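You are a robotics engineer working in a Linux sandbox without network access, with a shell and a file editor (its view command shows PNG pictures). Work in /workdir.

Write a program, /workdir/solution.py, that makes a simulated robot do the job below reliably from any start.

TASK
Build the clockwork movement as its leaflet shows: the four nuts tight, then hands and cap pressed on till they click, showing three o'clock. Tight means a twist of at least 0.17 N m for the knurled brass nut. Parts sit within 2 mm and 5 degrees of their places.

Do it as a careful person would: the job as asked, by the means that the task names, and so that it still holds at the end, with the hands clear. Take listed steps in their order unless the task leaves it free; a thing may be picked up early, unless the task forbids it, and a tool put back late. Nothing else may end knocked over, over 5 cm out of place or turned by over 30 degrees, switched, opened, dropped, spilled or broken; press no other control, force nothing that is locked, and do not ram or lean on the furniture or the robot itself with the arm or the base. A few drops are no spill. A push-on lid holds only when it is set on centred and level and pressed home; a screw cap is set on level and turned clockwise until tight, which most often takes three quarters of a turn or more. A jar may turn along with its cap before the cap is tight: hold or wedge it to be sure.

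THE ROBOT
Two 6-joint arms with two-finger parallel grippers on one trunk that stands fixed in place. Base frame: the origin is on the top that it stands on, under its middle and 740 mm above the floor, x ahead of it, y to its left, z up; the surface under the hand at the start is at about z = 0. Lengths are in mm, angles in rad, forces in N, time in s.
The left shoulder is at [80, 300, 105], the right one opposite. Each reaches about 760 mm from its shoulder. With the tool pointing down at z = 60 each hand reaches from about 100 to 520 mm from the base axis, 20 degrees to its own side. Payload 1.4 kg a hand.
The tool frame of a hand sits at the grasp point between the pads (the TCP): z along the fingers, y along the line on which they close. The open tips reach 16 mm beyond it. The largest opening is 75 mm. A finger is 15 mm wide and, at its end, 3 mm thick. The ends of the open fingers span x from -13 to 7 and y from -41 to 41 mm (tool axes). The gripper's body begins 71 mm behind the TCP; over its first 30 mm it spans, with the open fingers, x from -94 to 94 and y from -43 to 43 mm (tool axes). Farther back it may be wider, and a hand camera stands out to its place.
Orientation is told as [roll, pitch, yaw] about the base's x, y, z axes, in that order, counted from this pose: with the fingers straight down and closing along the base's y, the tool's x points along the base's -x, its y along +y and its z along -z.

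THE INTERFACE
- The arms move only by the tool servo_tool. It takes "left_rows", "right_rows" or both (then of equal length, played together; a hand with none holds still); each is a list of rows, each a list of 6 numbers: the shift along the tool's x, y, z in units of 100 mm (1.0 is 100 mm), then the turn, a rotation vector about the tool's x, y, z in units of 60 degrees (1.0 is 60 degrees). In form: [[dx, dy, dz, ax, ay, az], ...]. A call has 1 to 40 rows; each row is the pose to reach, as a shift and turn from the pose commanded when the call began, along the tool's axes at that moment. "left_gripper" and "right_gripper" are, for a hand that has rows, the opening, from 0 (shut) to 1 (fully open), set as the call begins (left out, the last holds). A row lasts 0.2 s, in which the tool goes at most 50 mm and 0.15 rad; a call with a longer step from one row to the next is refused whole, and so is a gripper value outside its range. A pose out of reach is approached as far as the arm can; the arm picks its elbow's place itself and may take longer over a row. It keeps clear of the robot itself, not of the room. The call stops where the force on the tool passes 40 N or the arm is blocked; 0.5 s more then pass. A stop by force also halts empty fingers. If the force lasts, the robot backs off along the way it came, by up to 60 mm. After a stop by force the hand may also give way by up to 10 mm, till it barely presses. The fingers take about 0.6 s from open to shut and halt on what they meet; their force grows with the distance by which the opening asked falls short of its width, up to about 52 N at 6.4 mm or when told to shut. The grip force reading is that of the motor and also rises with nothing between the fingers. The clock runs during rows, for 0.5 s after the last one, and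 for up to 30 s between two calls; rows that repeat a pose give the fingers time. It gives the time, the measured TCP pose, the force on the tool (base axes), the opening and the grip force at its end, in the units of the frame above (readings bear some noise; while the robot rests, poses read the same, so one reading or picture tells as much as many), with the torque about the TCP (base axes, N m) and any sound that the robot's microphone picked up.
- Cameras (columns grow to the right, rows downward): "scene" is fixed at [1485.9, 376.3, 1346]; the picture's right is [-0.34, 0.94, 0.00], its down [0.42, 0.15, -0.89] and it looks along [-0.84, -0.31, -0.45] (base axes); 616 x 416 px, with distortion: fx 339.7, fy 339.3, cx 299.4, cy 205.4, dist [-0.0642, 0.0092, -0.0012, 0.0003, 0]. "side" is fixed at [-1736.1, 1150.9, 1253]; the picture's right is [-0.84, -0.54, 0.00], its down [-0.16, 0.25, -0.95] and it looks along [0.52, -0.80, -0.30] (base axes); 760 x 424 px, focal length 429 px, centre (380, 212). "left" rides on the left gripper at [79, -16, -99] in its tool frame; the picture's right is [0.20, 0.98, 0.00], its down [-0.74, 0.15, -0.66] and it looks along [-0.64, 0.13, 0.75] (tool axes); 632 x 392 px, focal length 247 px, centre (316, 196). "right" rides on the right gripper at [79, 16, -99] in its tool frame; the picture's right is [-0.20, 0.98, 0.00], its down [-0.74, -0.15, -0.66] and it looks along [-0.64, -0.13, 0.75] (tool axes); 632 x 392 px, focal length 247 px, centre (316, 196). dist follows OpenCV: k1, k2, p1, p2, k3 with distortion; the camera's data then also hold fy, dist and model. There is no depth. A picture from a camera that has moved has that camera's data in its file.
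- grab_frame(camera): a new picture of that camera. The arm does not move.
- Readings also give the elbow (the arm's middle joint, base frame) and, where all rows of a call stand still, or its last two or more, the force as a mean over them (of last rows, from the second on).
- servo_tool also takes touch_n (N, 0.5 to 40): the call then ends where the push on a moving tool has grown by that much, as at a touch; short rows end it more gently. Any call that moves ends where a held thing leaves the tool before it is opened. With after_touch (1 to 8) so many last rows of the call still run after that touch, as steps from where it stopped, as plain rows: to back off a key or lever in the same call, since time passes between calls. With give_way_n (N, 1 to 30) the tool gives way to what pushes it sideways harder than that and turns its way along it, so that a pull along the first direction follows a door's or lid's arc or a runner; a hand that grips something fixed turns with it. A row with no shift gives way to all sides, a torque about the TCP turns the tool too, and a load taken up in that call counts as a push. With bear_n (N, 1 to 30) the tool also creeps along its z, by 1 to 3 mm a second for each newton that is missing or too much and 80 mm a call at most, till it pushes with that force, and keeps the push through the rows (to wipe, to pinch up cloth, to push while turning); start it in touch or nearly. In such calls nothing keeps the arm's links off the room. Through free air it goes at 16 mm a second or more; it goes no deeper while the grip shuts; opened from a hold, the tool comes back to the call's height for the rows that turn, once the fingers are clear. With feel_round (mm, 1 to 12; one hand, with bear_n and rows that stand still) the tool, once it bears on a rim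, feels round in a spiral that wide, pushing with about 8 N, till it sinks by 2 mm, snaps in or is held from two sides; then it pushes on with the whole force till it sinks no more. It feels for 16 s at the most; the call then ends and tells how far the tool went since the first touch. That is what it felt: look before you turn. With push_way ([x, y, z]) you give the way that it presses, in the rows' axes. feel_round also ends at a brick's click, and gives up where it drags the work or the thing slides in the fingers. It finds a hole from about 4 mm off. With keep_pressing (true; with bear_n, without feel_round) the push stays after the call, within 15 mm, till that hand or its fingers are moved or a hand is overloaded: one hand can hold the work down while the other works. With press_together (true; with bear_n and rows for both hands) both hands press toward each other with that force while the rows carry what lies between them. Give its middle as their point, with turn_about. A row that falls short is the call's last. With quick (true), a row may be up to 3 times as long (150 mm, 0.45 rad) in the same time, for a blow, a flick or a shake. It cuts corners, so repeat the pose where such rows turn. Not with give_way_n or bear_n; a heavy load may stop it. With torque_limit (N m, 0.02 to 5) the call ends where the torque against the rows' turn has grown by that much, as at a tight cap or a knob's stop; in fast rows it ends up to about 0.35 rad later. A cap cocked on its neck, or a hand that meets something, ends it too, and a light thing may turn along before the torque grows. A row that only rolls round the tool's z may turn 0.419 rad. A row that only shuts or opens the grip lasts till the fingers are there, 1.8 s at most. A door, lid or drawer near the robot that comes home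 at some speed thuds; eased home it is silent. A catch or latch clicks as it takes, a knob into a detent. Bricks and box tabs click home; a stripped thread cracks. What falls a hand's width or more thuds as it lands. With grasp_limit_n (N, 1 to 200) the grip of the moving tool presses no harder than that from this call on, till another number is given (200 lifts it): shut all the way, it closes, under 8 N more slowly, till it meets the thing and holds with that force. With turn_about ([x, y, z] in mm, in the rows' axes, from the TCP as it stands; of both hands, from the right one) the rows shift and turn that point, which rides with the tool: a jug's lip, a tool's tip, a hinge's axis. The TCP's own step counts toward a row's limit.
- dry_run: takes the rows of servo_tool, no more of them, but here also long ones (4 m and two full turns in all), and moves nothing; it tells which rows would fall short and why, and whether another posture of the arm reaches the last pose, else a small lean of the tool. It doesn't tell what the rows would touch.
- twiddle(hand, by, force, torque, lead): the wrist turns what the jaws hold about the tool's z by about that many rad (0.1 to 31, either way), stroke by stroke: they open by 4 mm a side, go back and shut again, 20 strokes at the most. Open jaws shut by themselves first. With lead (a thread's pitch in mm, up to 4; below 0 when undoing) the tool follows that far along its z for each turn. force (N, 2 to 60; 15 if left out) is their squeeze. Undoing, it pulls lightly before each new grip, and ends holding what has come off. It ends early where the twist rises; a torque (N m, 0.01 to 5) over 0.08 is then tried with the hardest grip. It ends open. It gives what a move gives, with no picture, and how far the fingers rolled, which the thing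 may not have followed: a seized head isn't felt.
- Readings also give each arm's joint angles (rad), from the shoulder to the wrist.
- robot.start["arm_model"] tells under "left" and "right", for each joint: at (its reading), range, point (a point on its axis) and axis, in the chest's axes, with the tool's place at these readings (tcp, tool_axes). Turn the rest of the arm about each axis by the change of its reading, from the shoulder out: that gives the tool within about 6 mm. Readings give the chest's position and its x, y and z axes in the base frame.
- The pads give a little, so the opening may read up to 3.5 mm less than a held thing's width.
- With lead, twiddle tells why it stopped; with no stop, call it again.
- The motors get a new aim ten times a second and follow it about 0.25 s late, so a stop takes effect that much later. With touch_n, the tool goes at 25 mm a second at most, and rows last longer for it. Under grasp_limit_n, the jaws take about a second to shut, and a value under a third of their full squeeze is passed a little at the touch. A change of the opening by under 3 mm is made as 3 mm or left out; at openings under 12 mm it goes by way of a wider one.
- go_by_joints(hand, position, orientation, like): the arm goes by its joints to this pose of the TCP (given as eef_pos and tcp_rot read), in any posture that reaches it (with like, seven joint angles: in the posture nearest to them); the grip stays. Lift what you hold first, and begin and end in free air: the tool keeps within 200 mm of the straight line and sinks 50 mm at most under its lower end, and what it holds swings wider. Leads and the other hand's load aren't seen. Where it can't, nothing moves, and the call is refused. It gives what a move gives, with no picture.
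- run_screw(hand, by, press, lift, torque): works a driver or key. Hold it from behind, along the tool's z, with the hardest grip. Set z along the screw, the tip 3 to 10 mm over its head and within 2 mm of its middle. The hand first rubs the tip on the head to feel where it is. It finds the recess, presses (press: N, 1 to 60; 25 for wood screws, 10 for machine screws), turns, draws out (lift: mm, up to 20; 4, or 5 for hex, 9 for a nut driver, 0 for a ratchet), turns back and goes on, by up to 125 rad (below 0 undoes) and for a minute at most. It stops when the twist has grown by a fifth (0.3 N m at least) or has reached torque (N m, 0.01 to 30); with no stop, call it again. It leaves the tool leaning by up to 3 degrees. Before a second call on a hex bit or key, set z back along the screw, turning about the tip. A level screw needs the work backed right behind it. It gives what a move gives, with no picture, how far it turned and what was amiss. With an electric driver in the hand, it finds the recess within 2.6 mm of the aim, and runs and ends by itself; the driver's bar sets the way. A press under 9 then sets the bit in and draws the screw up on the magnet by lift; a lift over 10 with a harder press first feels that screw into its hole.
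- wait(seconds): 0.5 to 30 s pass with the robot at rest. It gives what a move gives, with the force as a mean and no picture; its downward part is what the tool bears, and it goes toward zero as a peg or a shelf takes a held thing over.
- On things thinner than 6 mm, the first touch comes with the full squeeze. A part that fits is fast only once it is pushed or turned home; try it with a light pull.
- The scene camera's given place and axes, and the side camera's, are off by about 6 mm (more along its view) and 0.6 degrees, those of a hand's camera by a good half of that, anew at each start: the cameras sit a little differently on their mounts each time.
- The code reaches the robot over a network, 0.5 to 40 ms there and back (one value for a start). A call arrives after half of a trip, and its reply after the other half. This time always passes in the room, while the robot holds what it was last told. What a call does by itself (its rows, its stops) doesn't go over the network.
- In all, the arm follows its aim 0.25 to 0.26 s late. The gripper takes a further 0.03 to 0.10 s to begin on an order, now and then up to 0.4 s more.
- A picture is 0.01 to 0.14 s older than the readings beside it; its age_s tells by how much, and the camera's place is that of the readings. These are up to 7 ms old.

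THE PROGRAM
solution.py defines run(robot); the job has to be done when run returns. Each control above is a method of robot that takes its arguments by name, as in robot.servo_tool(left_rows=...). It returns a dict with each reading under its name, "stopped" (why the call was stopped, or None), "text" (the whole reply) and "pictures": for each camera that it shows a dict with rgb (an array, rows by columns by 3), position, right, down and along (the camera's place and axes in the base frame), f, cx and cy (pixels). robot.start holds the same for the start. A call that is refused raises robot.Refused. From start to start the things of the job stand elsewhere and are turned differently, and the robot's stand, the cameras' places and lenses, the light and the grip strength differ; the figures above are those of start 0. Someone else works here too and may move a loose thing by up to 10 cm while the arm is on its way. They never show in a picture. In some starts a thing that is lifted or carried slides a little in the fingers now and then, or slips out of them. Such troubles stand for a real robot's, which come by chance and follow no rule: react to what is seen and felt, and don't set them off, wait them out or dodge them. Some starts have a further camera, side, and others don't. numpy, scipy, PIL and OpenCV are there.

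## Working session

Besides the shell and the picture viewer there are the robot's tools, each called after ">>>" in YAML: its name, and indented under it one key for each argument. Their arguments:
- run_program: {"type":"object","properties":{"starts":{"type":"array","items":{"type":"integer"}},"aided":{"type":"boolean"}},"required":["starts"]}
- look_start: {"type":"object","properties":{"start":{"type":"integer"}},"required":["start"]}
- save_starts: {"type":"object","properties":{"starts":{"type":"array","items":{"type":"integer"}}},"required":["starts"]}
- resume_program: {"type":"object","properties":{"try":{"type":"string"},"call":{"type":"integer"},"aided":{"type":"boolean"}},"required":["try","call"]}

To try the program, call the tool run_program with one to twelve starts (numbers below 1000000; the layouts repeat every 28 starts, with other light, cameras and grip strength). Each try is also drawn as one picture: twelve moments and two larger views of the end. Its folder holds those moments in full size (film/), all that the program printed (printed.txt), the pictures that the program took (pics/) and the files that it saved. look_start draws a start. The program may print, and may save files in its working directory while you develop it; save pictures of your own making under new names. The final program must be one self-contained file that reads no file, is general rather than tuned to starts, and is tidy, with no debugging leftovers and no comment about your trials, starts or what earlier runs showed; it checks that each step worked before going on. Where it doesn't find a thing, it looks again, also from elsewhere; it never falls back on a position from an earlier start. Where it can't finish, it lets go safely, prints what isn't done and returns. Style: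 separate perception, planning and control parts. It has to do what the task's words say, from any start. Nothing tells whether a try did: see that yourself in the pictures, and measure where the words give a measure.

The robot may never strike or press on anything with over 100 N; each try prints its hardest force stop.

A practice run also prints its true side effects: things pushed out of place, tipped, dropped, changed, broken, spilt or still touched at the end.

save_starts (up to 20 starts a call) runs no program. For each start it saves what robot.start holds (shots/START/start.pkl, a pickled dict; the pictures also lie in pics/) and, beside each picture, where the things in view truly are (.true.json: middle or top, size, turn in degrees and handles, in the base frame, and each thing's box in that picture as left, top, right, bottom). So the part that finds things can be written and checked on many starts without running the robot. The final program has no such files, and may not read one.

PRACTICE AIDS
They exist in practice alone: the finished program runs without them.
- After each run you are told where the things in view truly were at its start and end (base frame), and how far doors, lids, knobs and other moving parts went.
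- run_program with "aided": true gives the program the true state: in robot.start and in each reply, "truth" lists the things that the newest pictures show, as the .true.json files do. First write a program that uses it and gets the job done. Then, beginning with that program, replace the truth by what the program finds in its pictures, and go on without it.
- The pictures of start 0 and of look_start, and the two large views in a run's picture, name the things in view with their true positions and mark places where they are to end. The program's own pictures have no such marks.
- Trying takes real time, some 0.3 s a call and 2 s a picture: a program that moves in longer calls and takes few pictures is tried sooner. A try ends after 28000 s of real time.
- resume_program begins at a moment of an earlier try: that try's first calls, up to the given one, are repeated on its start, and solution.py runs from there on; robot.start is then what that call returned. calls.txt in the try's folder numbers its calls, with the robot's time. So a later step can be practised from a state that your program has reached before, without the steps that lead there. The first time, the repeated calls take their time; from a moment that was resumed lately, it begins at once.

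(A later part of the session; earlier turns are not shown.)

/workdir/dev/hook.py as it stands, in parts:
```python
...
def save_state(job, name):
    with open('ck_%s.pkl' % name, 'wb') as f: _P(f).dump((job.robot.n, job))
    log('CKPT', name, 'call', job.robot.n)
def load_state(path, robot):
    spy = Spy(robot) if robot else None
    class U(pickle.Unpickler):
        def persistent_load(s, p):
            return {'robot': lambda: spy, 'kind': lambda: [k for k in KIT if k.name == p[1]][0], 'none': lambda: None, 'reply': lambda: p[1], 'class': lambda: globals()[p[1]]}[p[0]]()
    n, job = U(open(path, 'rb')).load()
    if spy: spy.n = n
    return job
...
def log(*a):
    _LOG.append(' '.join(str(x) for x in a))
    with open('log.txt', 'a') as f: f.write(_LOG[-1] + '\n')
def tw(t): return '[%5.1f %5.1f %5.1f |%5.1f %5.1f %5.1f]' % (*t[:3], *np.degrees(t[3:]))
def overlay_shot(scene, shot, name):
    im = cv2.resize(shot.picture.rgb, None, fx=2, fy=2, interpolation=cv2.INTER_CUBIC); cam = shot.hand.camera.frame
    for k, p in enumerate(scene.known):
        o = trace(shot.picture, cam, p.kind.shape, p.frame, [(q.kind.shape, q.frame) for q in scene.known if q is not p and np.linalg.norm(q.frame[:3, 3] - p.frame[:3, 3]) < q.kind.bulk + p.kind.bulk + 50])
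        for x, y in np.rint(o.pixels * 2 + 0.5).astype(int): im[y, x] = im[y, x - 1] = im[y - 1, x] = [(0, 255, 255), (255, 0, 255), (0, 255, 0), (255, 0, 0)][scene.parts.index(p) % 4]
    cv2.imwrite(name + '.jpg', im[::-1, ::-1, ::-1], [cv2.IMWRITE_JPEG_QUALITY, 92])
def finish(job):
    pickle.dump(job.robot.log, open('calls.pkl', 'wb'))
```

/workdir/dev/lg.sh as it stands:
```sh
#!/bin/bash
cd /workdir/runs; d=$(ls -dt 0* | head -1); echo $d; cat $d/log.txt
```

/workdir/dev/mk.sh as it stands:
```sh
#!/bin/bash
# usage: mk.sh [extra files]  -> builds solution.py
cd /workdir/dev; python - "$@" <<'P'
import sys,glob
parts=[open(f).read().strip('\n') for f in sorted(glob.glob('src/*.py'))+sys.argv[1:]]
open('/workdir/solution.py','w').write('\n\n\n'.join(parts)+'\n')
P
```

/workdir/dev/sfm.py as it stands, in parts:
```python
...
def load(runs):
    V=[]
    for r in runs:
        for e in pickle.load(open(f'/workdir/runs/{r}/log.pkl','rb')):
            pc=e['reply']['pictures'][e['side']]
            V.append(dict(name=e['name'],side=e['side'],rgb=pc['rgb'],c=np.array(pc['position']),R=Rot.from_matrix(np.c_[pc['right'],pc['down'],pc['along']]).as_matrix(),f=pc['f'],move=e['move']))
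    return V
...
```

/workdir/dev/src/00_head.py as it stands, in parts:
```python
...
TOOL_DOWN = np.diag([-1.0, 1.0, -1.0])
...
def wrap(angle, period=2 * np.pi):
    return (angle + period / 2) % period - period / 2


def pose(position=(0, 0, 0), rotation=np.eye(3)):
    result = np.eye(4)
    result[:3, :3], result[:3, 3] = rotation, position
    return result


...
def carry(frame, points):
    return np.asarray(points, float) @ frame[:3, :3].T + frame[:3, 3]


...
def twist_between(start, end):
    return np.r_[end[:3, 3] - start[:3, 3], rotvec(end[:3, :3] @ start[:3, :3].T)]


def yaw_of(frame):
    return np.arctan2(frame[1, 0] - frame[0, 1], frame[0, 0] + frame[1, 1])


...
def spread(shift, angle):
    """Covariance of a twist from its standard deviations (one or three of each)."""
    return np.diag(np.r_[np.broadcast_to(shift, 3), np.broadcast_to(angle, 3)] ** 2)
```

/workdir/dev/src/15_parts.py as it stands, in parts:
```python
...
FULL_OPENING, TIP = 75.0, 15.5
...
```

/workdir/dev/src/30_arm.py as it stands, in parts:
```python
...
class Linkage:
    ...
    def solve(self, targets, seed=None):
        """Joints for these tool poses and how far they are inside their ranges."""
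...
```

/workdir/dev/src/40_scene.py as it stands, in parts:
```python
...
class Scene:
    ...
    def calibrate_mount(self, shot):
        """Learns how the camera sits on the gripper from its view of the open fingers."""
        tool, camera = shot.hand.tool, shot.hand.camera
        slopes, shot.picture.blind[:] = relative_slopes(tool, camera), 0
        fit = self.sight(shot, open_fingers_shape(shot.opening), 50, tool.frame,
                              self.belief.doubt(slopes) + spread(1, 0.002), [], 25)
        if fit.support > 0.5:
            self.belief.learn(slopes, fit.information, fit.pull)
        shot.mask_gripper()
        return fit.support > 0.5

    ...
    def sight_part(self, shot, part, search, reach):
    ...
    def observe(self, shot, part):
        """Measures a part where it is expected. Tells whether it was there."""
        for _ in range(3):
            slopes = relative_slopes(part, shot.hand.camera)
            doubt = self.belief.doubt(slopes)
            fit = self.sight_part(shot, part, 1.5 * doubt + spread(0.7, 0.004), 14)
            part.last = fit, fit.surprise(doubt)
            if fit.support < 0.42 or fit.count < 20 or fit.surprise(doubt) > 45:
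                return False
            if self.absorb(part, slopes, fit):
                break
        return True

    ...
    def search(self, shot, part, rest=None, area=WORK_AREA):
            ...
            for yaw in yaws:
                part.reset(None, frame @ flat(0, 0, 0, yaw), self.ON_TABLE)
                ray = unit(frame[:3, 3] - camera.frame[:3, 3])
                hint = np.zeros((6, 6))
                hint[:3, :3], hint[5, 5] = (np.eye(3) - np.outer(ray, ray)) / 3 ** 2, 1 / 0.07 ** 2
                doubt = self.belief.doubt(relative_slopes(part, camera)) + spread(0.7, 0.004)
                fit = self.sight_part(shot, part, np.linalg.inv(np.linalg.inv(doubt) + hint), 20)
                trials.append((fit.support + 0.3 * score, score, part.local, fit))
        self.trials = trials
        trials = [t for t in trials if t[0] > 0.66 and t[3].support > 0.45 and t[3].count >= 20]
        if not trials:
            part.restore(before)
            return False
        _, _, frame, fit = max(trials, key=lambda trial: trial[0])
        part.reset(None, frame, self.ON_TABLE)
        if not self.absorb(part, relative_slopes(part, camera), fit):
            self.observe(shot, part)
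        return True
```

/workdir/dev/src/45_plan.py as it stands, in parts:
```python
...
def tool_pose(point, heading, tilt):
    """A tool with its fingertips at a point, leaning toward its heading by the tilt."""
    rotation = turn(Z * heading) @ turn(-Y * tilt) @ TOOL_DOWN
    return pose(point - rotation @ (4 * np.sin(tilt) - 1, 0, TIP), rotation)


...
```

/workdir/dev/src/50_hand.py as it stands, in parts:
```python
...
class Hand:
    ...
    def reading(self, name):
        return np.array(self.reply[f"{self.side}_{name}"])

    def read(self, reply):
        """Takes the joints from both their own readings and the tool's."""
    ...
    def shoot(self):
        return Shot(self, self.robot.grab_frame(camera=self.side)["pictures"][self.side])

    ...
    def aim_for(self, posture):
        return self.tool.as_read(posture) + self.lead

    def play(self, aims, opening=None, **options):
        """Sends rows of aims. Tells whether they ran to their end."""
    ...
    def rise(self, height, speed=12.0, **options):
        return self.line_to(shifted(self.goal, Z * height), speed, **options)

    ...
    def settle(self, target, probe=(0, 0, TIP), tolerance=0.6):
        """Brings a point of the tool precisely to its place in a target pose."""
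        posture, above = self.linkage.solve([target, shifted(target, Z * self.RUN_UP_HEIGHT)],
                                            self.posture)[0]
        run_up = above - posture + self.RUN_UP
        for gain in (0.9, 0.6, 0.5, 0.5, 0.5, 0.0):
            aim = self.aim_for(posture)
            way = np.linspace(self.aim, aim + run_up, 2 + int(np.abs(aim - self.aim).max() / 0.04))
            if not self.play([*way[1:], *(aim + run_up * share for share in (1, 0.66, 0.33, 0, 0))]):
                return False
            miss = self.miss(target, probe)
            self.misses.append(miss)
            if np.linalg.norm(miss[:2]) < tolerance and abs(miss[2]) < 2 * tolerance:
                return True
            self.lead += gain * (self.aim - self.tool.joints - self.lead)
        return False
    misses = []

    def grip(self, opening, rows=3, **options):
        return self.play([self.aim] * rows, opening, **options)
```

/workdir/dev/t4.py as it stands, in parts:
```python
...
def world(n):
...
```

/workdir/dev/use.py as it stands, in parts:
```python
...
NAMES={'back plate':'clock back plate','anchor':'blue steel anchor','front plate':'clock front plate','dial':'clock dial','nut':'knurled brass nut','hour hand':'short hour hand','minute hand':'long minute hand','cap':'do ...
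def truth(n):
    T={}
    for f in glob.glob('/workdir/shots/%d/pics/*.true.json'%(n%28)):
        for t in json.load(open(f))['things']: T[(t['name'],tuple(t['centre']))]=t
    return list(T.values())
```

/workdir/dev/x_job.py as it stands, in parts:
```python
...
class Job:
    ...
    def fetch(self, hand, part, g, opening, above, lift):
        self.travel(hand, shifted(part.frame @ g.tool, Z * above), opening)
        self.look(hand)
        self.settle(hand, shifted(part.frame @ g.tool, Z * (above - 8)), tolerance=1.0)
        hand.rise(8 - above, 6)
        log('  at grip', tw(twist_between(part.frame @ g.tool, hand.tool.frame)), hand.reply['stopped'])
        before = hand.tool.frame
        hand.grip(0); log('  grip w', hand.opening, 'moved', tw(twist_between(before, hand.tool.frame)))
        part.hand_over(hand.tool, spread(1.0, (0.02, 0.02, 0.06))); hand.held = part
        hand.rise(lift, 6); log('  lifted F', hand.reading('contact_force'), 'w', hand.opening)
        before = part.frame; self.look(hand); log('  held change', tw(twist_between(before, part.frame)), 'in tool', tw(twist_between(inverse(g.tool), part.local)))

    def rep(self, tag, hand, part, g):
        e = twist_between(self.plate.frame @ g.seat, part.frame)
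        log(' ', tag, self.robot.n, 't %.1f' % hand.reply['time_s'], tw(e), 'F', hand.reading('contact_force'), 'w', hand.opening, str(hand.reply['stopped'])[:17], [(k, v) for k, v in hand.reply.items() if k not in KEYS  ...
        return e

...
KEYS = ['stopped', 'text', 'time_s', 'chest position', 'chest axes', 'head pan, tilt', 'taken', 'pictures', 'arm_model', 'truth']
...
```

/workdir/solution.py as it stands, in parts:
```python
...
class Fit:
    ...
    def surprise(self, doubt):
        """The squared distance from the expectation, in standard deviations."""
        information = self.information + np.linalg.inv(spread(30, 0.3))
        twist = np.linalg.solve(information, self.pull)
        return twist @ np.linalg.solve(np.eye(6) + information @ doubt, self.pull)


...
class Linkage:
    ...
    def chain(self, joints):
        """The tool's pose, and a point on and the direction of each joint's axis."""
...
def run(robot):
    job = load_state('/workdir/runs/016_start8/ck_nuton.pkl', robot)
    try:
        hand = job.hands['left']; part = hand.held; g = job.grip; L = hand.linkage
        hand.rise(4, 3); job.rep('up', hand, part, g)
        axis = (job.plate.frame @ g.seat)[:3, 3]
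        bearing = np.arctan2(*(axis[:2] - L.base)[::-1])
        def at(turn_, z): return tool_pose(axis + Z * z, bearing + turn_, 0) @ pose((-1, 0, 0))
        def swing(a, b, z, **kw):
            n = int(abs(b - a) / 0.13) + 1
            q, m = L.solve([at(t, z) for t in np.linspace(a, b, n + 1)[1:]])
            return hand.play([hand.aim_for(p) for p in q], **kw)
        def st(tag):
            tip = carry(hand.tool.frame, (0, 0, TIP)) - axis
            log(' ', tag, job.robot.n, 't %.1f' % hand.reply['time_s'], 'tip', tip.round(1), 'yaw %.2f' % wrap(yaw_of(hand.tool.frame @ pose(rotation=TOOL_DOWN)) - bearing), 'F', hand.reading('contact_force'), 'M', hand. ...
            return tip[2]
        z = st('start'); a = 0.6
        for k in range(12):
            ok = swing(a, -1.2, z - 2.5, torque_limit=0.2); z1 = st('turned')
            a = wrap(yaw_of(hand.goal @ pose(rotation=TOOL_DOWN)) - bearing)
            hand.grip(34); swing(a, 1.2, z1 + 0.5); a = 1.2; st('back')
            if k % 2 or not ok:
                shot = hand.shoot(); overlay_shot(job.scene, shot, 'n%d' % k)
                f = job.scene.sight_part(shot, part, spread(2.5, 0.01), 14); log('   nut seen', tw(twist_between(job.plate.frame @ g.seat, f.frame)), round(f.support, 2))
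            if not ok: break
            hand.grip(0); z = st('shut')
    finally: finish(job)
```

```bash
cd /workdir/dev; cat > x2.py <<'E'
def run(robot):
    job = load_state('/workdir/runs/016_start8/ck_nuton.pkl', robot)
    try:
        hand = job.hands['left']; part = hand.held; g = job.grip; L = hand.linkage
        hand.rise(4, 3); job.rep('up', hand, part, g)
        axis = (job.plate.frame @ g.seat)[:3, 3]
        log('seat', g.seat[:3, 3], axis)
        bearing = np.arctan2(*(axis[:2] - L.base)[::-1])
        def at(turn_, z): return tool_pose(axis + Z * z, bearing + turn_, 0) @ pose((-1, 0, 0))
        def swing(a, b, z, step, wait=3, **kw):
            n = int(abs(b - a) / step) + 1
            q, m = L.solve([at(t, z) for t in np.linspace(a, b, n + 1)[1:]])
            return hand.play([hand.aim] * wait + [hand.aim_for(p) for p in q], **kw)
        def yaw(f): return wrap(yaw_of(f @ pose(rotation=TOOL_DOWN)) - bearing)
        def st(tag):
            tip = carry(hand.tool.frame, (0, 0, TIP)) - axis
            log(' ', tag, job.robot.n, 't %.1f' % hand.reply['time_s'], 'tip', tip.round(1), 'yaw %.3f aim %.3f' % (yaw(hand.tool.frame), yaw(hand.goal)), 'F', hand.reading('contact_force'), 'M', hand.reading('moment'), 'w', hand.opening, str(hand.reply['stopped'])[:190], [(k, v) for k, v in hand.reply.items() if k not in KEYS and k[:4] not in ('left', 'righ', 'stop')])
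            return tip[2]
        z = st('start'); a = 0.6
        for k in range(22):
            ok = swing(a, -1.8, 6.5 if k else 8.5, 0.14, torque_limit=0.2, opening=0); st('turned')
            if not ok: break
            swing(-1.8, 1.8, 6.5, 0.14, 2, opening=36); a = 1.8
        log(hand.reply['text'])
        save_state(job, 'tight')
        hand.grip(36); swing(yaw(hand.goal), 1.2, 6.5, 0.14); st('back')
        shot = hand.shoot(); overlay_shot(job.scene, shot, 'n%d' % k)
        f = job.scene.sight_part(shot, part, spread(2.5, 0.01), 14); log('   nut seen', tw(twist_between(job.plate.frame @ g.seat, f.frame)), round(f.support, 2))
        hand.grip(0); st('shut'); a = 1.2
        for k in range(24):
            swing(a, a - 0.05, 6.5, 0.03, 0); a -= 0.05; st('inc')
    finally: finish(job)
E
./mk.sh hook.py x_job.py x2.py
```

```text
(no output)
```

>>> resume_program:
  try: "016_start8"
  call: 167
  aided: true

```text
start 8: the program ran to its end; ended at 460 s after 50 calls; force stops 0; side effects: movement nut is still touched; picture: runs/019_start8/film.png
truly, at the start (base frame, mm): clock back plate middle [331.0, 100.0, 59.0], turned -90.0 degrees; great wheel middle [238.0, 297.0, 37.0], turned -87.0 degrees; minute wheel middle [332.0, 350.0, 37.0], turned -87.0 degrees; small wheel middle [337.0, 256.0, 37.0], turned -87.0 degrees; escape wheel middle [418.0, 352.0, 37.0], turned -87.0 degrees; blue steel anchor middle [422.0, 262.0, 37.0], turned -87.0 degrees; clock front plate middle [336.0, -269.0, 21.0], turned -77.0 degrees; clock dial middle [396.0, -93.0, 6.0], turned -82.0 degrees; knurled brass nut middle [109.0, -14.0, 7.0], turned -77.0 degrees; knurled brass nut middle [183.0, -99.0, 7.0], turned -111.0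 degrees; knurled brass nut middle [130.0, -138.0, 7.0], turned -72.0 degrees; knurled brass nut middle [179.0, -178.0, 7.0], turned -66.0 degrees; short hour hand middle [225.0, -105.0, 5.0], turned -84.0 degrees; long minute hand middle [238.0, -30.0, 4.0], turned -87.0 degrees; domed brass cap middle [196.0, 49.0, 6.0], turned -92.0 degrees; peg board middle [322.0, 302.0, 15.0], turned -87.0 degrees
truly, at the end (base frame, mm): clock back plate middle [331.0, 101.0, 59.0], turned -90.0 degrees; great wheel middle [282.0, 101.0, 50.0], turned -150.0 degrees; minute wheel middle [331.0, 100.0, 50.0], turned -163.0 degrees; small wheel middle [359.0, 128.0, 50.0], turned -77.0 degrees; escape wheel middle [379.0, 101.0, 50.0], turned -91.0 degrees; blue steel anchor middle [402.0, 101.0, 50.0], turned -90.0 degrees; clock front plate middle [330.0, 100.0, 85.0], turned -90.0 degrees; clock dial middle [396.0, -93.0, 6.0], turned -82.0 degrees; knurled brass nut middle [251.0, 48.0, 88.0], turned -35.0 degrees; knurled brass nut middle [183.0, -99.0, 7.0], turned -111.0 degrees; knurled brass nut middle [130.0, -138.0, 7.0], turned -72.0 degrees; knurled brass nut middle [179.0, -178.0, 7.0], turned -66.0 degrees; short hour hand middle [225.0, -105.0, 5.0], turned -84.0 degrees; long minute hand middle [238.0, -30.0, 4.0], turned -87.0 degrees; domed brass cap middle [196.0, 49.0, 6.0], turned -92.0 degrees; plate rest middle [336.0, -269.0, 7.0], turned -75.0 degrees
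```

```bash
cd /workdir/dev; ./lg.sh | cut -c1-330
```

```text
019_start8
  up 168 t 296.1 [  0.6  -0.0   6.2 | -0.4  -0.7   2.2] F [ 1.5 -1.4  3.9] w 23.3 None []
seat [-80.  -52.   79.3] [240.5   50.01  80.39]
  start 168 t 296.1 tip [-0.2 -0.   9.3] yaw 0.583 aim 0.580 F [ 1.5 -1.4  3.9] M [0.06 0.07 0.  ] w 23.3 None []
  turned 169 t 300.9 tip [-0.3  0.3  9.9] yaw -1.784 aim -1.796 F [ 0.8 -2.4  1.8] M [0.04 0.06 0.06] w 23.3 None []
  turned 171 t 314.2 tip [-0.3  0.1  6.7] yaw -1.795 aim -1.800 F [ 2.6 -2.2  1.5] M [0.12 0.19 0.08] w 23.3 None []
  turned 173 t 327.0 tip [-1.1 -0.4  6.9] yaw -1.794 aim -1.800 F [-0.4 -0.1  5.1] M [0.08 0.13 0.05] w 23.3 None []
  turned 175 t 339.9 tip [-1.1 -0.1  6.4] yaw -1.796 aim -1.800 F [-0.9  0.6 -0.2] M [0.04 0.06 0.02] w 23.7 None []
  turned 177 t 353.1 tip [0.1 1.  6.3] yaw -1.791 aim -1.800 F [ 0.8  0.3 -0.1] M [-0.05  0.02  0.08] w 23.7 None []
  turned 179 t 366.0 tip [-0.7  0.1  6.3] yaw -1.794 aim -1.800 F [ 0.7 -1.4  0.7] M [-0.02  0.05  0.04] w 23.7 None []
  turned 181 t 378.9 tip [-0.7  0.1  6.3] yaw -1.789 aim -1.800 F [ 0.6 -0.4  0.8] M [0.12 0.14 0.03] w 23.3 None []
  turned 183 t 391.8 tip [-0.9  0.2  6.3] yaw -1.797 aim -1.800 F [ 0.6 -1.3  2.3] M [-0.03  0.19  0.05] w 23.3 None []
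  turned 185 t 404.6 tip [-0.2  1.   6. ] yaw -1.787 aim -1.800 F [ 0.3  1.1 -0.3] M [-0.25 -0.08  0.08] w 23.3 None []
  turned 187 t 417.4 tip [-1.  -0.1  5.8] yaw -1.791 aim -1.800 F [ 0.9 -0.9  2.9] M [-0.04  0.04  0.04] w 23.7 None []
  turned 189 t 430.1 tip [-0.7  0.7  6.2] yaw -1.405 aim -1.402 F [ 1.5  0.5 -0.1] M [0.2  0.19 0.  ] w 23.7 stopped in row 27 (left hand): the torque grew by the amount asked; the commanded pose is now the measured one []
time_s: 430.1
left_eef_pos: [245.2, 38.6, 105.3]
left_tcp_rot: [0.054, -0.028, -2.347]
left_contact_force: [1.5, 0.5, -0.1]
left_moment: [0.2, 0.19, 0.0]
left_width: 23.7
left_finger_force: 50.8
left_joint angles: [1.08, 0.171, 0.0, 1.714, 1.197, 1.559, -1.265]
left_elbow: [90.9, 242.9, 364.9]
right_eef_pos: [249.6, -291.2, 180.0]
right_tcp_rot: [0.05, -0.283, 0.017]
right_contact_force: [0.5, 0.4, 0.0]
right_moment: [0.02, 0.01, -0.02]
right_width: 34.0
right_finger_force: 0.0
right_joint angles: [0.002, -0.375, 0.0, 1.895, 1.339, 1.517, -0.016]
right_elbow: [-16.9, -300.0, 350.9]
left joints allow a turn about the tool's z of: [0.698, -3.491]
chest position: [0.0, -0.0, 104.9]
chest axes: [[1.0, 0.0, 0.0], [0.0, 1.0, 0.0], [0.0, 0.0, 1.0]]
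head pan, tilt: [0.117, 1.072]
stopped in row 27 (left hand): the torque grew by the amount asked; the commanded pose is now the measured one
CKPT tight call 189
  back 191 t 436.4 tip [0.5 0.8 6.5] yaw 1.199 aim 1.200 F [-1.1  1.3 -0.9] M [ 0.01 -0.06 -0.02] w 35.5 None []
   nut seen [ -0.3   0.8   2.8 | -0.6   0.0  37.5] 0.56
  shut 193 t 438.1 tip [0.8 0.7 6.6] yaw 1.199 aim 1.200 F [ 0.4 -0.9  1.1] M [ 0.15  0.01 -0.04] w 23.7 None []
  inc 194 t 439.0 tip [0.2 0.4 6.4] yaw 1.187 aim 1.150 F [-0.9  0.8 -1.5] M [0.02 0.03 0.17] w 23.7 None []
  inc 195 t 439.9 tip [-0.5 -0.1  6.3] yaw 1.142 aim 1.100 F [ 0.5 -1.1  1.3] M [-0.1   0.07  0.17] w 23.7 None []
  inc 196 t 440.9 tip [-0.3 -0.1  6.5] yaw 1.103 aim 1.050 F [-0.7 -0.1  0.9] M [0.17 0.07 0.24] w 23.7 None []
  inc 197 t 441.8 tip [-0.3  0.1  6.7] yaw 1.059 aim 1.000 F [-0.2 -0.8  0.5] M [0.29 0.13 0.22] w 23.7 None []
  inc 198 t 442.7 tip [ 0.2 -0.   6.7] yaw 1.001 aim 0.950 F [ 1.3  0.2 -0.4] M [0.21 0.09 0.2 ] w 23.7 None []
  inc 199 t 443.6 tip [0.6 0.2 6.7] yaw 0.947 aim 0.900 F [ 2.  -1.7  1.9] M [0.11 0.09 0.28] w 23.7 None []
  inc 200 t 444.5 tip [ 0.4 -0.2  6.7] yaw 0.888 aim 0.850 F [ 1.2 -0.4  0.2] M [0.23 0.06 0.18] w 23.7 None []
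  inc 201 t 445.4 tip [ 0.9 -0.2  6.7] yaw 0.826 aim 0.800 F [-0.8  1.9 -0.1] M [0.19 0.05 0.1 ] w 23.3 None []
  inc 202 t 446.4 tip [ 0.9 -0.6  6.5] yaw 0.786 aim 0.750 F [-0.7 -0.2 -0.2] M [0.16 0.01 0.15] w 23.3 None []
  inc 203 t 447.4 tip [ 1.  -0.4  6.7] yaw 0.750 aim 0.700 F [ 0.2 -0.7  0.3] M [0.04 0.02 0.31] w 23.3 None []
  inc 204 t 448.3 tip [ 0.9 -0.7  6.6] yaw 0.716 aim 0.650 F [-0.3 -0.2  0.2] M [0.06 0.06 0.24] w 23.3 None []
  inc 205 t 449.2 tip [ 1.1 -0.8  6.5] yaw 0.670 aim 0.600 F [-0.9 -1.5 -0.2] M [0.08 0.05 0.35] w 23.3 None []
  inc 206 t 450.1 tip [ 0.5 -0.9  6.8] yaw 0.622 aim 0.550 F [ 0.3 -1.1  0. ] M [-0.06  0.11  0.32] w 23.3 None []
  inc 207 t 451.1 tip [ 0.9 -1.   6.6] yaw 0.577 aim 0.500 F [-1.1 -1.4 -0.2] M [-0.02  0.11  0.4 ] w 23.3 None []
  inc 208 t 452.0 tip [ 0.9 -1.3  6.6] yaw 0.531 aim 0.450 F [-1.2 -0.5 -0.2] M [0.   0.1  0.44] w 23.3 None []
  inc 209 t 452.9 tip [ 0.3 -1.1  6.5] yaw 0.473 aim 0.400 F [-1.8  1.4 -0.8] M [ 0.07 -0.05  0.54] w 23.7 None []
  inc 210 t 453.8 tip [ 0.7 -1.3  6.6] yaw 0.413 aim 0.350 F [ 0.2 -1.7  0.7] M [ 0.13 -0.07  0.44] w 23.7 None []
  inc 211 t 454.7 tip [-0.2 -0.7  6.4] yaw 0.352 aim 0.300 F [-2.9  0.7  0.3] M [ 0.05 -0.09  0.36] w 23.7 None []
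  inc 212 t 455.6 tip [-0.4 -0.9  6.4] yaw 0.291 aim 0.250 F [-1.8 -0.6  0. ] M [ 0.2  -0.11  0.22] w 23.7 None []
  inc 213 t 456.6 tip [ 0.1 -1.1  6.3] yaw 0.242 aim 0.200 F [-0.2 -0.6 -0.1] M [-0.08  0.13  0.17] w 23.7 None []
  inc 214 t 457.5 tip [-0.2 -1.   6.3] yaw 0.181 aim 0.150 F [-0.2  1.   0.1] M [-0.1   0.04  0.05] w 23.3 None []
  inc 215 t 458.4 tip [ 0.  -0.6  6.5] yaw 0.131 aim 0.100 F [-2.9  1.8  0.4] M [ 0.08 -0.11  0.14] w 23.3 None []
  inc 216 t 459.3 tip [ 0.  -1.5  6.8] yaw 0.094 aim 0.050 F [ 0.2 -0.1  0.3] M [ 0.02 -0.05  0.15] w 23.3 None []
  inc 217 t 460.2 tip [-0.4 -1.   7. ] yaw 0.062 aim -0.000 F [-0.4  1.   0.9] M [-0.09  0.    0.25] w 23.3 None []
```

```bash
cd /workdir/dev; cat > x2.py <<'E'
def run(robot):
    job = load_state('/workdir/runs/019_start8/ck_tight.pkl', robot)
    try:
        hand = job.hands['left']; part = hand.held; g = job.grip; L = hand.linkage
        axis = (job.plate.frame @ g.seat)[:3, 3]
        bearing = np.arctan2(*(axis[:2] - L.base)[::-1])
        def at(turn_, z): return tool_pose(axis + Z * z, bearing + turn_, 0) @ pose((-1, 0, 0))
        def swing(a, b, z, step, wait=3, **kw):
            n = int(abs(b - a) / step) + 1
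            q, m = L.solve([at(t, z) for t in np.linspace(a, b, n + 1)[1:]])
            return hand.play([hand.aim] * wait + [hand.aim_for(p) for p in q], **kw)
        def yaw(f): return wrap(yaw_of(f @ pose(rotation=TOOL_DOWN)) - bearing)
        def tr():
            T = job.robot.grab_frame(camera='left')['truth']
            T = T['things'] if isinstance(T, dict) else T
            return [(t['name'][-5:], t['centre'], t['yaw']) for t in T if ('nut' in t['name'] and t['centre'][2] > 50) or 'back' in t['name']]
        def st(tag):
            tip = carry(hand.tool.frame, (0, 0, TIP)) - axis
            log(' ', tag, job.robot.n, 'yaw %.1f aim %.1f' % (np.degrees(yaw(hand.tool.frame)), np.degrees(yaw(hand.goal))), 'M', hand.reading('moment'), 'w', hand.opening, str(hand.reply['stopped'])[:50], [(k, v) for k, v in hand.reply.items() if k not in KEYS and k[:4] not in ('left', 'righ', 'stop')], tr())
            return tip[2]
        st('begin')
        hand.grip(36); swing(yaw(hand.goal), 1.5, 6.5, 0.14); st('back')
        hand.grip(0); st('shut'); a = 1.5
        for k in range(24):
            swing(a, a - 0.1, 6.5, 0.03, 0); a -= 0.1; st('inc')
    finally: finish(job)
E
./mk.sh hook.py x_job.py x2.py
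```

```text
(no output)
```

>>> resume_program:
  try: "019_start8"
  call: 189
  aided: true

```text
start 8: the program ran to its end; ended at 470 s after 54 calls; force stops 0; side effects: movement nut is still touched; picture: runs/020_start8/film.png
truly, at the start (base frame, mm): clock back plate middle [331.0, 100.0, 59.0], turned -90.0 degrees; great wheel middle [238.0, 297.0, 37.0], turned -87.0 degrees; minute wheel middle [332.0, 350.0, 37.0], turned -87.0 degrees; small wheel middle [337.0, 256.0, 37.0], turned -87.0 degrees; escape wheel middle [418.0, 352.0, 37.0], turned -87.0 degrees; blue steel anchor middle [422.0, 262.0, 37.0], turned -87.0 degrees; clock front plate middle [336.0, -269.0, 21.0], turned -77.0 degrees; clock dial middle [396.0, -93.0, 6.0], turned -82.0 degrees; knurled brass nut middle [109.0, -14.0, 7.0], turned -77.0 degrees; knurled brass nut middle [183.0, -99.0, 7.0], turned -111.0 degrees; knurled brass nut middle [130.0, -138.0, 7.0], turned -72.0 degrees; knurled brass nut middle [179.0, -178.0, 7.0], turned -66.0 degrees; short hour hand middle [225.0, -105.0, 5.0], turned -84.0 degrees; long minute hand middle [238.0, -30.0, 4.0], turned -87.0 degrees; domed brass cap middle [196.0, 49.0, 6.0], turned -92.0 degrees; peg board middle [322.0, 302.0, 15.0], turned -87.0 degrees
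truly, at the end (base frame, mm): clock back plate middle [330.0, 101.0, 59.0], turned -90.0 degrees; great wheel middle [281.0, 102.0, 50.0], turned -151.0 degrees; minute wheel middle [330.0, 101.0, 50.0], turned -163.0 degrees; small wheel middle [358.0, 128.0, 50.0], turned -78.0 degrees; escape wheel middle [378.0, 101.0, 50.0], turned -92.0 degrees; blue steel anchor middle [401.0, 101.0, 50.0], turned -90.0 degrees; clock front plate middle [330.0, 101.0, 85.0], turned -90.0 degrees; clock dial middle [396.0, -93.0, 6.0], turned -82.0 degrees; knurled brass nut middle [249.0, 50.0, 88.0], turned -36.0 degrees; knurled brass nut middle [183.0, -99.0, 7.0], turned -111.0 degrees; knurled brass nut middle [130.0, -138.0, 7.0], turned -72.0 degrees; knurled brass nut middle [179.0, -178.0, 7.0], turned -66.0 degrees; short hour hand middle [225.0, -105.0, 5.0], turned -84.0 degrees; long minute hand middle [238.0, -30.0, 4.0], turned -87.0 degrees; domed brass cap middle [196.0, 49.0, 6.0], turned -92.0 degrees; plate rest middle [336.0, -269.0, 7.0], turned -75.0 degrees
```

```bash
cd /workdir/dev; ./lg.sh | cut -c1-330
```

```text
020_start8
  begin 189 yaw -80.5 aim -80.3 M [0.2  0.19 0.  ] w 23.7 stopped in row 27 (left hand): the torque grew by  [] [('plate', [331.0, 100.0, 59.0], -90.0), ('s nut', [251.0, 48.0, 89.0], -20.0)]
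  back 192 yaw 85.8 aim 85.9 M [-0.02 -0.02 -0.04] w 35.5 None [] [('plate', [331.0, 100.0, 59.0], -90.0), ('s nut', [251.0, 48.0, 89.0], -20.0)]
  shut 194 yaw 86.0 aim 85.9 M [ 0.31  0.19 -0.02] w 23.7 None [] [('plate', [331.0, 100.0, 59.0], -90.0), ('s nut', [251.0, 48.0, 89.0], -20.0)]
  inc 196 yaw 81.8 aim 80.2 M [0.24 0.2  0.11] w 23.3 None [] [('plate', [331.0, 100.0, 59.0], -90.0), ('s nut', [251.0, 48.0, 89.0], -20.0)]
  inc 198 yaw 77.1 aim 74.5 M [0.18 0.26 0.34] w 23.3 None [] [('plate', [331.0, 100.0, 59.0], -90.0), ('s nut', [251.0, 48.0, 89.0], -21.0)]
  inc 200 yaw 71.9 aim 68.8 M [0.2  0.1  0.26] w 23.3 None [] [('plate', [331.0, 100.0, 59.0], -90.0), ('s nut', [251.0, 48.0, 89.0], -26.0)]
  inc 202 yaw 66.9 aim 63.0 M [-0.04  0.06  0.49] w 23.3 None [] [('plate', [331.0, 100.0, 59.0], -90.0), ('s nut', [251.0, 48.0, 88.0], -30.0)]
  inc 204 yaw 61.8 aim 57.3 M [0.01 0.11 0.4 ] w 23.3 None [] [('plate', [331.0, 100.0, 59.0], -90.0), ('s nut', [251.0, 48.0, 88.0], -33.0)]
  inc 206 yaw 55.0 aim 51.6 M [0.02 0.04 0.34] w 23.7 None [] [('plate', [331.0, 100.0, 59.0], -90.0), ('s nut', [251.0, 48.0, 88.0], -34.0)]
  inc 208 yaw 48.8 aim 45.8 M [0.24 0.02 0.24] w 23.7 None [] [('plate', [331.0, 101.0, 59.0], -90.0), ('s nut', [251.0, 48.0, 88.0], -34.0)]
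  inc 210 yaw 42.3 aim 40.1 M [0.04 0.03 0.13] w 23.7 None [] [('plate', [331.0, 101.0, 59.0], -90.0), ('s nut', [251.0, 48.0, 88.0], -34.0)]
  inc 212 yaw 36.3 aim 34.4 M [0.11 0.02 0.14] w 22.9 None [] [('plate', [331.0, 101.0, 59.0], -90.0), ('s nut', [251.0, 48.0, 88.0], -34.0)]
  inc 214 yaw 32.6 aim 28.6 M [0.15 0.   0.34] w 22.9 None [] [('plate', [331.0, 101.0, 59.0], -90.0), ('s nut', [251.0, 48.0, 88.0], -34.0)]
  inc 216 yaw 27.3 aim 22.9 M [ 0.22 -0.03  0.56] w 23.3 None [] [('plate', [331.0, 101.0, 59.0], -90.0), ('s nut', [251.0, 48.0, 88.0], -34.0)]
  inc 218 yaw 20.4 aim 17.2 M [0.02 0.02 0.28] w 23.7 None [] [('plate', [331.0, 101.0, 59.0], -90.0), ('s nut', [251.0, 48.0, 88.0], -35.0)]
  inc 220 yaw 13.3 aim 11.5 M [ 0.12 -0.08  0.13] w 22.9 None [] [('plate', [331.0, 101.0, 59.0], -90.0), ('s nut', [251.0, 48.0, 88.0], -35.0)]
  inc 222 yaw 8.4 aim 5.7 M [ 0.09 -0.22  0.25] w 22.6 None [] [('plate', [331.0, 101.0, 59.0], -90.0), ('s nut', [251.0, 48.0, 88.0], -35.0)]
  inc 224 yaw 0.9 aim 1.1 M [-0.01 -0.01  0.02] w 0.0 stopped in row 4 (left hand): the held thing left  [] [('plate', [330.0, 101.0, 59.0], -90.0), ('s nut', [249.0, 50.0, 88.0], -36.0)]
  inc 226 yaw -5.2 aim -5.7 M [-0.07 -0.01  0.  ] w 0.0 None [] [('plate', [330.0, 101.0, 59.0], -90.0), ('s nut', [249.0, 50.0, 88.0], -36.0)]
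  inc 228 yaw -11.0 aim -11.5 M [0.04 0.   0.02] w 0.0 None [] [('plate', [330.0, 101.0, 59.0], -90.0), ('s nut', [249.0, 50.0, 88.0], -36.0)]
  inc 230 yaw -17.1 aim -17.2 M [-0.07  0.    0.  ] w 0.0 None [] [('plate', [330.0, 101.0, 59.0], -90.0), ('s nut', [249.0, 50.0, 88.0], -36.0)]
  inc 232 yaw -22.9 aim -22.9 M [0.   0.02 0.03] w 0.0 None [] [('plate', [330.0, 101.0, 59.0], -90.0), ('s nut', [249.0, 50.0, 88.0], -36.0)]
  inc 234 yaw -28.4 aim -28.6 M [-0.05  0.02  0.01] w 0.0 None [] [('plate', [330.0, 101.0, 59.0], -90.0), ('s nut', [249.0, 50.0, 88.0], -36.0)]
  inc 236 yaw -34.0 aim -34.4 M [0.   0.   0.05] w 0.0 None [] [('plate', [330.0, 101.0, 59.0], -90.0), ('s nut', [249.0, 50.0, 88.0], -36.0)]
  inc 238 yaw -39.9 aim -40.1 M [ 0.   -0.02  0.02] w 0.0 None [] [('plate', [330.0, 101.0, 59.0], -90.0), ('s nut', [249.0, 50.0, 88.0], -36.0)]
  inc 240 yaw -45.8 aim -45.8 M [-0.01  0.03  0.01] w 0.0 None [] [('plate', [330.0, 101.0, 59.0], -90.0), ('s nut', [249.0, 50.0, 88.0], -36.0)]
  inc 242 yaw -51.7 aim -51.6 M [-0.03 -0.01  0.01] w 0.0 None [] [('plate', [330.0, 101.0, 59.0], -90.0), ('s nut', [249.0, 50.0, 88.0], -36.0)]
```

```bash
cd /workdir/dev; cat > t6.py <<'E'
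from use import *
import collections
names=collections.Counter()
for n in range(28):
    T=truth(n); d={t['name']:t for t in T}; names.update(d.keys())
    l=d.get('clockwork leaflet'); b=d['clock back plate']
    print(n,b['centre'],b['yaw'],l and (l['centre'],l['size'],l['yaw']), l and round(l['centre'][0]-b['centre'][0]), [ (t['name'][:12],t['centre']) for t in T if t['centre'][0]<540 and abs(t['centre'][1])<470 and t['name'] not in NAMES.values() and 'wheel' not in t['name'] and t['name'] not in ('peg board','plate rest','clockwork leaflet')])
print(names)
print(json.load(open(glob.glob('/workdir/shots/8/pics/*scene.true.json')[0])).keys())
for t in truth(4): print({k:v for k,v in t.items() if k!='box'})
E
python t6.py | cut -c1-250
```

```text
0 [326.0, 107.0, 59.0] -92.0 ([574.0, 95.0, 133.0], [420.0, 193.0, 265.0], -90.0) 248 []
1 [269.0, 108.0, 59.0] -86.0 ([574.0, 95.0, 133.0], [420.0, 193.0, 265.0], -90.0) 305 []
2 [292.0, 96.0, 59.0] -92.0 ([574.0, 95.0, 133.0], [420.0, 193.0, 265.0], -90.0) 282 []
3 [318.0, 111.0, 59.0] -86.0 ([574.0, 95.0, 133.0], [420.0, 193.0, 265.0], -90.0) 256 []
4 [307.0, 107.0, 59.0] -89.0 None None []
5 [286.0, 105.0, 59.0] -89.0 ([574.0, 95.0, 133.0], [420.0, 193.0, 265.0], -90.0) 288 []
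6 [309.0, 106.0, 59.0] -84.0 ([574.0, 95.0, 133.0], [420.0, 193.0, 265.0], -90.0) 265 []
7 [309.0, 116.0, 59.0] -90.0 ([574.0, 95.0, 133.0], [420.0, 193.0, 265.0], -90.0) 265 []
8 [331.0, 100.0, 59.0] -90.0 None None []
9 [331.0, 113.0, 59.0] -90.0 ([574.0, 95.0, 133.0], [420.0, 193.0, 265.0], -90.0) 243 []
10 [293.0, 101.0, 59.0] -88.0 ([574.0, 95.0, 133.0], [420.0, 193.0, 265.0], -90.0) 281 []
11 [324.0, 102.0, 59.0] -83.0 ([574.0, 95.0, 133.0], [420.0, 193.0, 265.0], -90.0) 250 []
12 [378.0, 61.0, 59.0] -92.0 ([624.0, 45.0, 133.0], [420.0, 193.0, 265.0], -90.0) 246 [('wick pin', [461.0, 437.0, 66.0]), ('wooden wick ', [310.0, 440.0, 9.0]), ('wick pin blo', [460.0, 460.0, 20.0])]
13 [295.0, 90.0, 59.0] -90.0 ([574.0, 95.0, 133.0], [420.0, 193.0, 265.0], -90.0) 279 []
14 [293.0, 112.0, 59.0] -85.0 ([574.0, 95.0, 133.0], [420.0, 193.0, 265.0], -90.0) 281 []
15 [332.0, 114.0, 59.0] -92.0 ([624.0, 95.0, 133.0], [420.0, 193.0, 265.0], -90.0) 292 []
16 [312.0, 108.0, 59.0] -88.0 ([574.0, 95.0, 133.0], [420.0, 193.0, 265.0], -90.0) 262 []
17 [340.0, 105.0, 59.0] -84.0 ([574.0, 95.0, 133.0], [420.0, 193.0, 265.0], -90.0) 234 []
18 [291.0, 105.0, 59.0] -82.0 ([574.0, 95.0, 133.0], [420.0, 193.0, 265.0], -90.0) 283 []
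19 [326.0, 59.0, 59.0] -94.0 ([624.0, 45.0, 133.0], [420.0, 193.0, 265.0], -90.0) 298 [('wick pin', [461.0, 437.0, 66.0]), ('wooden wick ', [310.0, 440.0, 9.0]), ('wick pin blo', [460.0, 460.0, 20.0])]
20 [341.0, 105.0, 59.0] -85.0 ([574.0, 95.0, 133.0], [420.0, 193.0, 265.0], -90.0) 233 []
21 [273.0, 108.0, 59.0] -85.0 ([574.0, 95.0, 133.0], [420.0, 193.0, 265.0], -90.0) 301 []
22 [302.0, 105.0, 59.0] -81.0 ([574.0, 95.0, 133.0], [420.0, 193.0, 265.0], -90.0) 272 []
23 [384.0, 70.0, 59.0] -89.0 ([624.0, 45.0, 133.0], [420.0, 193.0, 265.0], -90.0) 240 [('wick pin', [461.0, 437.0, 66.0]), ('wooden wick ', [310.0, 440.0, 9.0]), ('wick pin blo', [460.0, 460.0, 20.0])]
24 [382.0, 61.0, 59.0] -88.0 None None [('wick pin', [461.0, 437.0, 66.0]), ('wooden wick ', [310.0, 440.0, 9.0]), ('wick pin blo', [460.0, 460.0, 20.0])]
25 [285.0, 101.0, 59.0] -94.0 ([574.0, 95.0, 133.0], [420.0, 193.0, 265.0], -90.0) 289 []
26 [288.0, 113.0, 59.0] -90.0 None None []
27 [322.0, 95.0, 59.0] -91.0 ([574.0, 95.0, 133.0], [420.0, 193.0, 265.0], -90.0) 252 []
Counter({'clock back plate': 28, 'great wheel': 28, 'minute wheel': 28, 'small wheel': 28, 'escape wheel': 28, 'blue steel anchor': 28, 'clock front plate': 28, 'clock dial': 28, 'plate rest': 27, 'peg board': 26, 'wick pin': 25, 'wick pin block': 25
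dict_keys(['time_s', 'things'])
{'name': 'clock back plate', 'centre': [307.0, 107.0, 59.0], 'size': [156.0, 216.0, 118.0], 'yaw': -89.0, 'tilt': 0, 'foot_top_z': [0.0, 119.0]}
{'name': 'great wheel', 'centre': [210.0, 303.0, 37.0], 'size': [82.0, 82.0, 54.0], 'yaw': -76.0, 'tilt': 0, 'foot_top_z': [10.0, 64.0]}
{'name': 'minute wheel', 'centre': [293.0, 372.0, 37.0], 'size': [62.0, 62.0, 54.0], 'yaw': -76.0, 'tilt': 0, 'foot_top_z': [10.0, 64.0]}
{'name': 'small wheel', 'centre': [316.0, 281.0, 37.0], 'size': [52.0, 52.0, 54.0], 'yaw': -76.0, 'tilt': 0, 'foot_top_z': [10.0, 64.0]}
{'name': 'escape wheel', 'centre': [377.0, 391.0, 37.0], 'size': [40.0, 40.0, 54.0], 'yaw': -76.0, 'tilt': 0, 'foot_top_z': [10.0, 64.0]}
{'name': 'blue steel anchor', 'centre': [398.0, 304.0, 37.0], 'size': [56.0, 34.0, 54.0], 'yaw': -76.0, 'tilt': 0, 'foot_top_z': [10.0, 64.0]}
{'name': 'clock front plate', 'centre': [338.0, -268.0, 21.0], 'size': [120.0, 178.0, 15.0], 'yaw': -94.0, 'tilt': 0, 'foot_top_z': [14.0, 29.0]}
{'name': 'clock dial', 'centre': [394.0, -79.0, 6.0], 'size': [124.0, 133.0, 11.0], 'yaw': -78.0, 'tilt': 0, 'foot_top_z': [0.0, 11.0]}
{'name': 'knurled brass nut', 'centre': [130.0, -8.0, 7.0], 'size': [25.0, 25.0, 13.0], 'yaw': -111.0, 'tilt': 0, 'foot_top_z': [0.0, 13.0]}
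{'name': 'knurled brass nut', 'centre': [154.0, -124.0, 7.0], 'size': [25.0, 25.0, 13.0], 'yaw': -81.0, 'tilt': 0, 'foot_top_z': [0.0, 13.0]}
{'name': 'knurled brass nut', 'centre': [208.0, -200.0, 7.0], 'size': [25.0, 25.0, 13.0], 'yaw': -117.0, 'tilt': 0, 'foot_top_z': [0.0, 13.0]}
{'name': 'knurled brass nut', 'centre': [121.0, -223.0, 7.0], 'size': [25.0, 25.0, 13.0], 'yaw': -52.0, 'tilt': 0, 'foot_top_z': [0.0, 13.0]}
{'name': 'short hour hand', 'centre': [244.0, -126.0, 5.0], 'size': [49.0, 16.0, 9.0], 'yaw': -80.0, 'tilt': 0, 'foot_top_z': [0.0, 9.0]}
{'name': 'long minute hand', 'centre': [230.0, -10.0, 4.0], 'size': [14.0, 65.0, 9.0], 'yaw': -76.0, 'tilt': 1, 'foot_top_z': [-1.0, 9.0]}
{'name': 'domed brass cap', 'centre': [203.0, -88.0, 6.0], 'size': [14.0, 14.0, 12.0], 'yaw': -125.0, 'tilt': 0, 'foot_top_z': [0.0, 13.0]}
{'name': 'plate rest', 'centre': [338.0, -268.0, 7.0], 'size': [132.0, 100.0, 14.0], 'yaw': -94.0, 'tilt': 0, 'foot_top_z': [0.0, 14.0]}
```

```bash
cd /workdir; python -c "
import cv2
a=cv2.imread('runs/019_start8/film.png'); print(a.shape)
"; ls runs/019_start8/film runs/019_start8/pics | head -40; ls shots/20/pics
```

```text
(1000, 1280, 3)
runs/019_start8/film:
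00_295s.png
01_314s.png
02_314s.png
03_333s.png
04_353s.png
05_372s.png
06_372s.png
07_398s.png
08_424s.png
09_446s.png
10_446s.png
11_460s.png

runs/019_start8/pics:
205_left.json
205_left.png
236_left.json
236_left.png
000_left.json
000_left.png
000_left.true.json
000_right.json
000_right.png
000_right.true.json
000_scene.json
000_scene.png
000_scene.true.json
000_side.json
000_side.png
000_side.true.json
```

View /workdir/runs/019_start8/film.png

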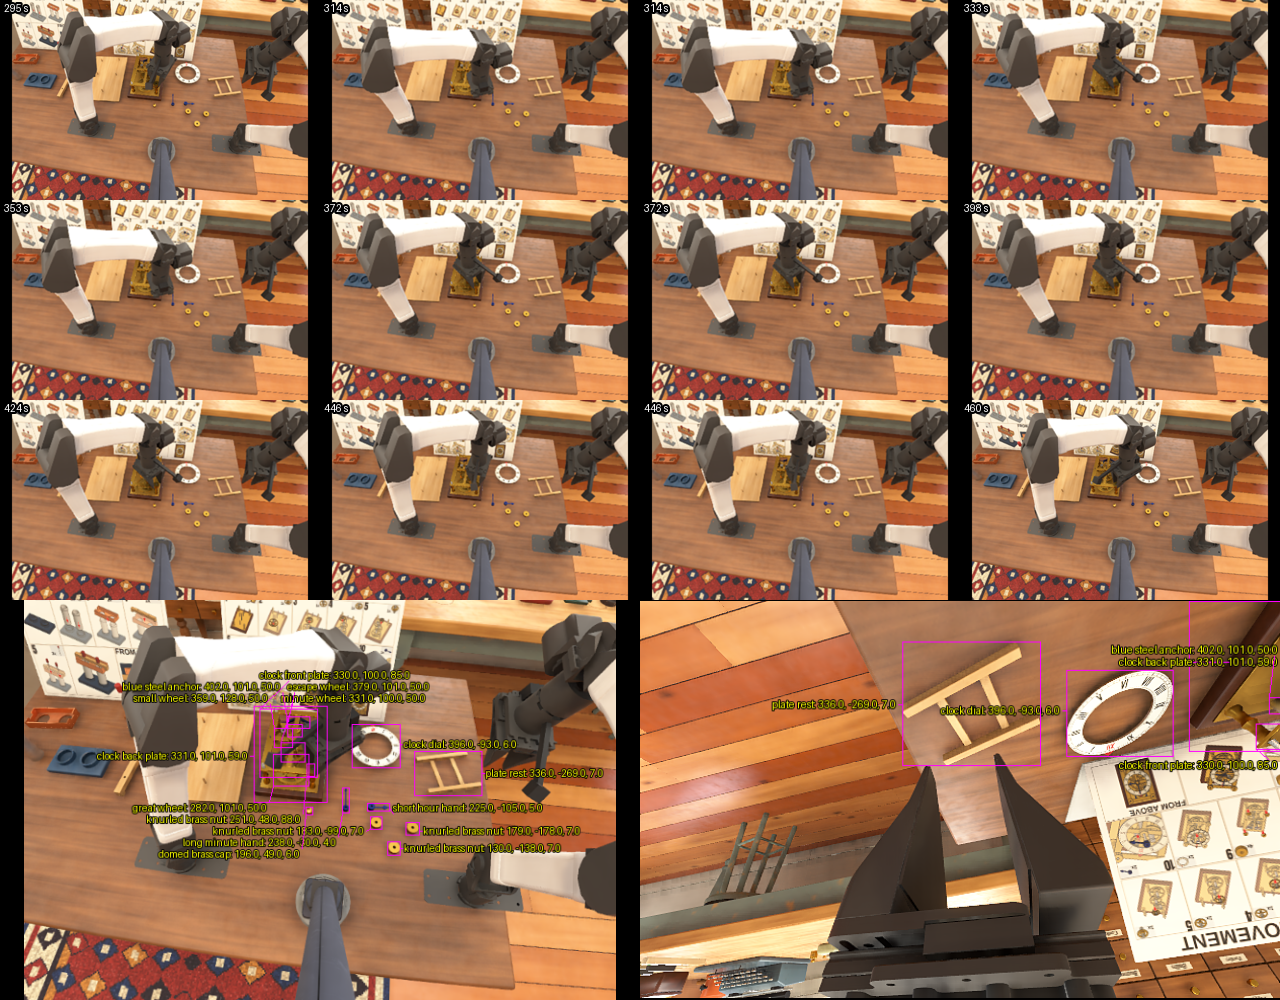

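```bash
cd /workdir/dev; cp -r src src_old1; cat > mk.sh <<'E'
#!/bin/bash
# usage: mk.sh [extra files]  -> builds solution.py ; with no extras: the final build (debug lines stripped)
cd /workdir/dev; python - "$@" <<'P'
import sys,glob
def rd(f):
    lines=open(f).read().strip('\n').split('\n')
    if len(sys.argv)==1: lines=[l for l in lines if not l.rstrip().endswith('#D')]
    return '\n'.join(lines)
parts=[rd(f) for f in sorted(glob.glob('src/*.py'))+sys.argv[1:]]
open('/workdir/solution.py','w').write('\n\n\n'.join(parts)+'\n')
P
E
python - <<'E'
import re
s=open('src/40_scene.py').read()
s=s.replace("part.last = fit, fit.surprise(doubt)\n","part.last = fit, fit.surprise(doubt)  #D\n").replace("self.trials = trials\n","self.trials = trials  #D\n")
s=s.replace("""50, tool.frame,
                              self.belief""","""50, tool.frame,
                         self.belief""")
open('src/40_scene.py','w').write(s)
s=open('src/50_hand.py').read()
s=s.replace("self.misses.append(miss)\n","self.misses.append(miss)  #D\n").replace("    misses = []\n","    misses = []  #D\n")
open('src/50_hand.py','w').write(s)
E
cat > t7.py <<'E'
from t4 import *
B,H,S=world(0)
for s,j in (('left',-0.45),('right',0.45)):
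    L=H[s].linkage
    for q in [(j,-0.35,1.9,1.4,1.5,0),(j,-0.35,1.6,1.4,1.57,0),(j,-0.5,1.7,1.45,1.57,0)]:
        t,p,a=L.chain(np.array(q)); print(s,t[:3,3].round(),t[:3,2].round(2),p[2].round(),p[3].round())
E
python t7.py
```

```text
left [223. 366. 174.] [ 0.2   0.02 -0.98] [ -4. 269. 353.] [216. 375. 418.]
left [256. 395. 255.] [ 0.43  0.2  -0.88] [ -4. 269. 353.] [189. 362. 487.]
left [217. 376. 249.] [ 0.43  0.2  -0.88] [-36. 254. 337.] [150. 344. 481.]
right [ 213. -213.  174.] [ 0.14  0.15 -0.98] [  -4. -331.  353.] [ 216. -225.  418.]
right [ 256. -205.  255.] [ 0.42  0.21 -0.88] [  -4. -331.  353.] [ 189. -238.  487.]
right [ 217. -224.  249.] [ 0.42  0.21 -0.88] [ -36. -346.  337.] [ 150. -256.  481.]
```

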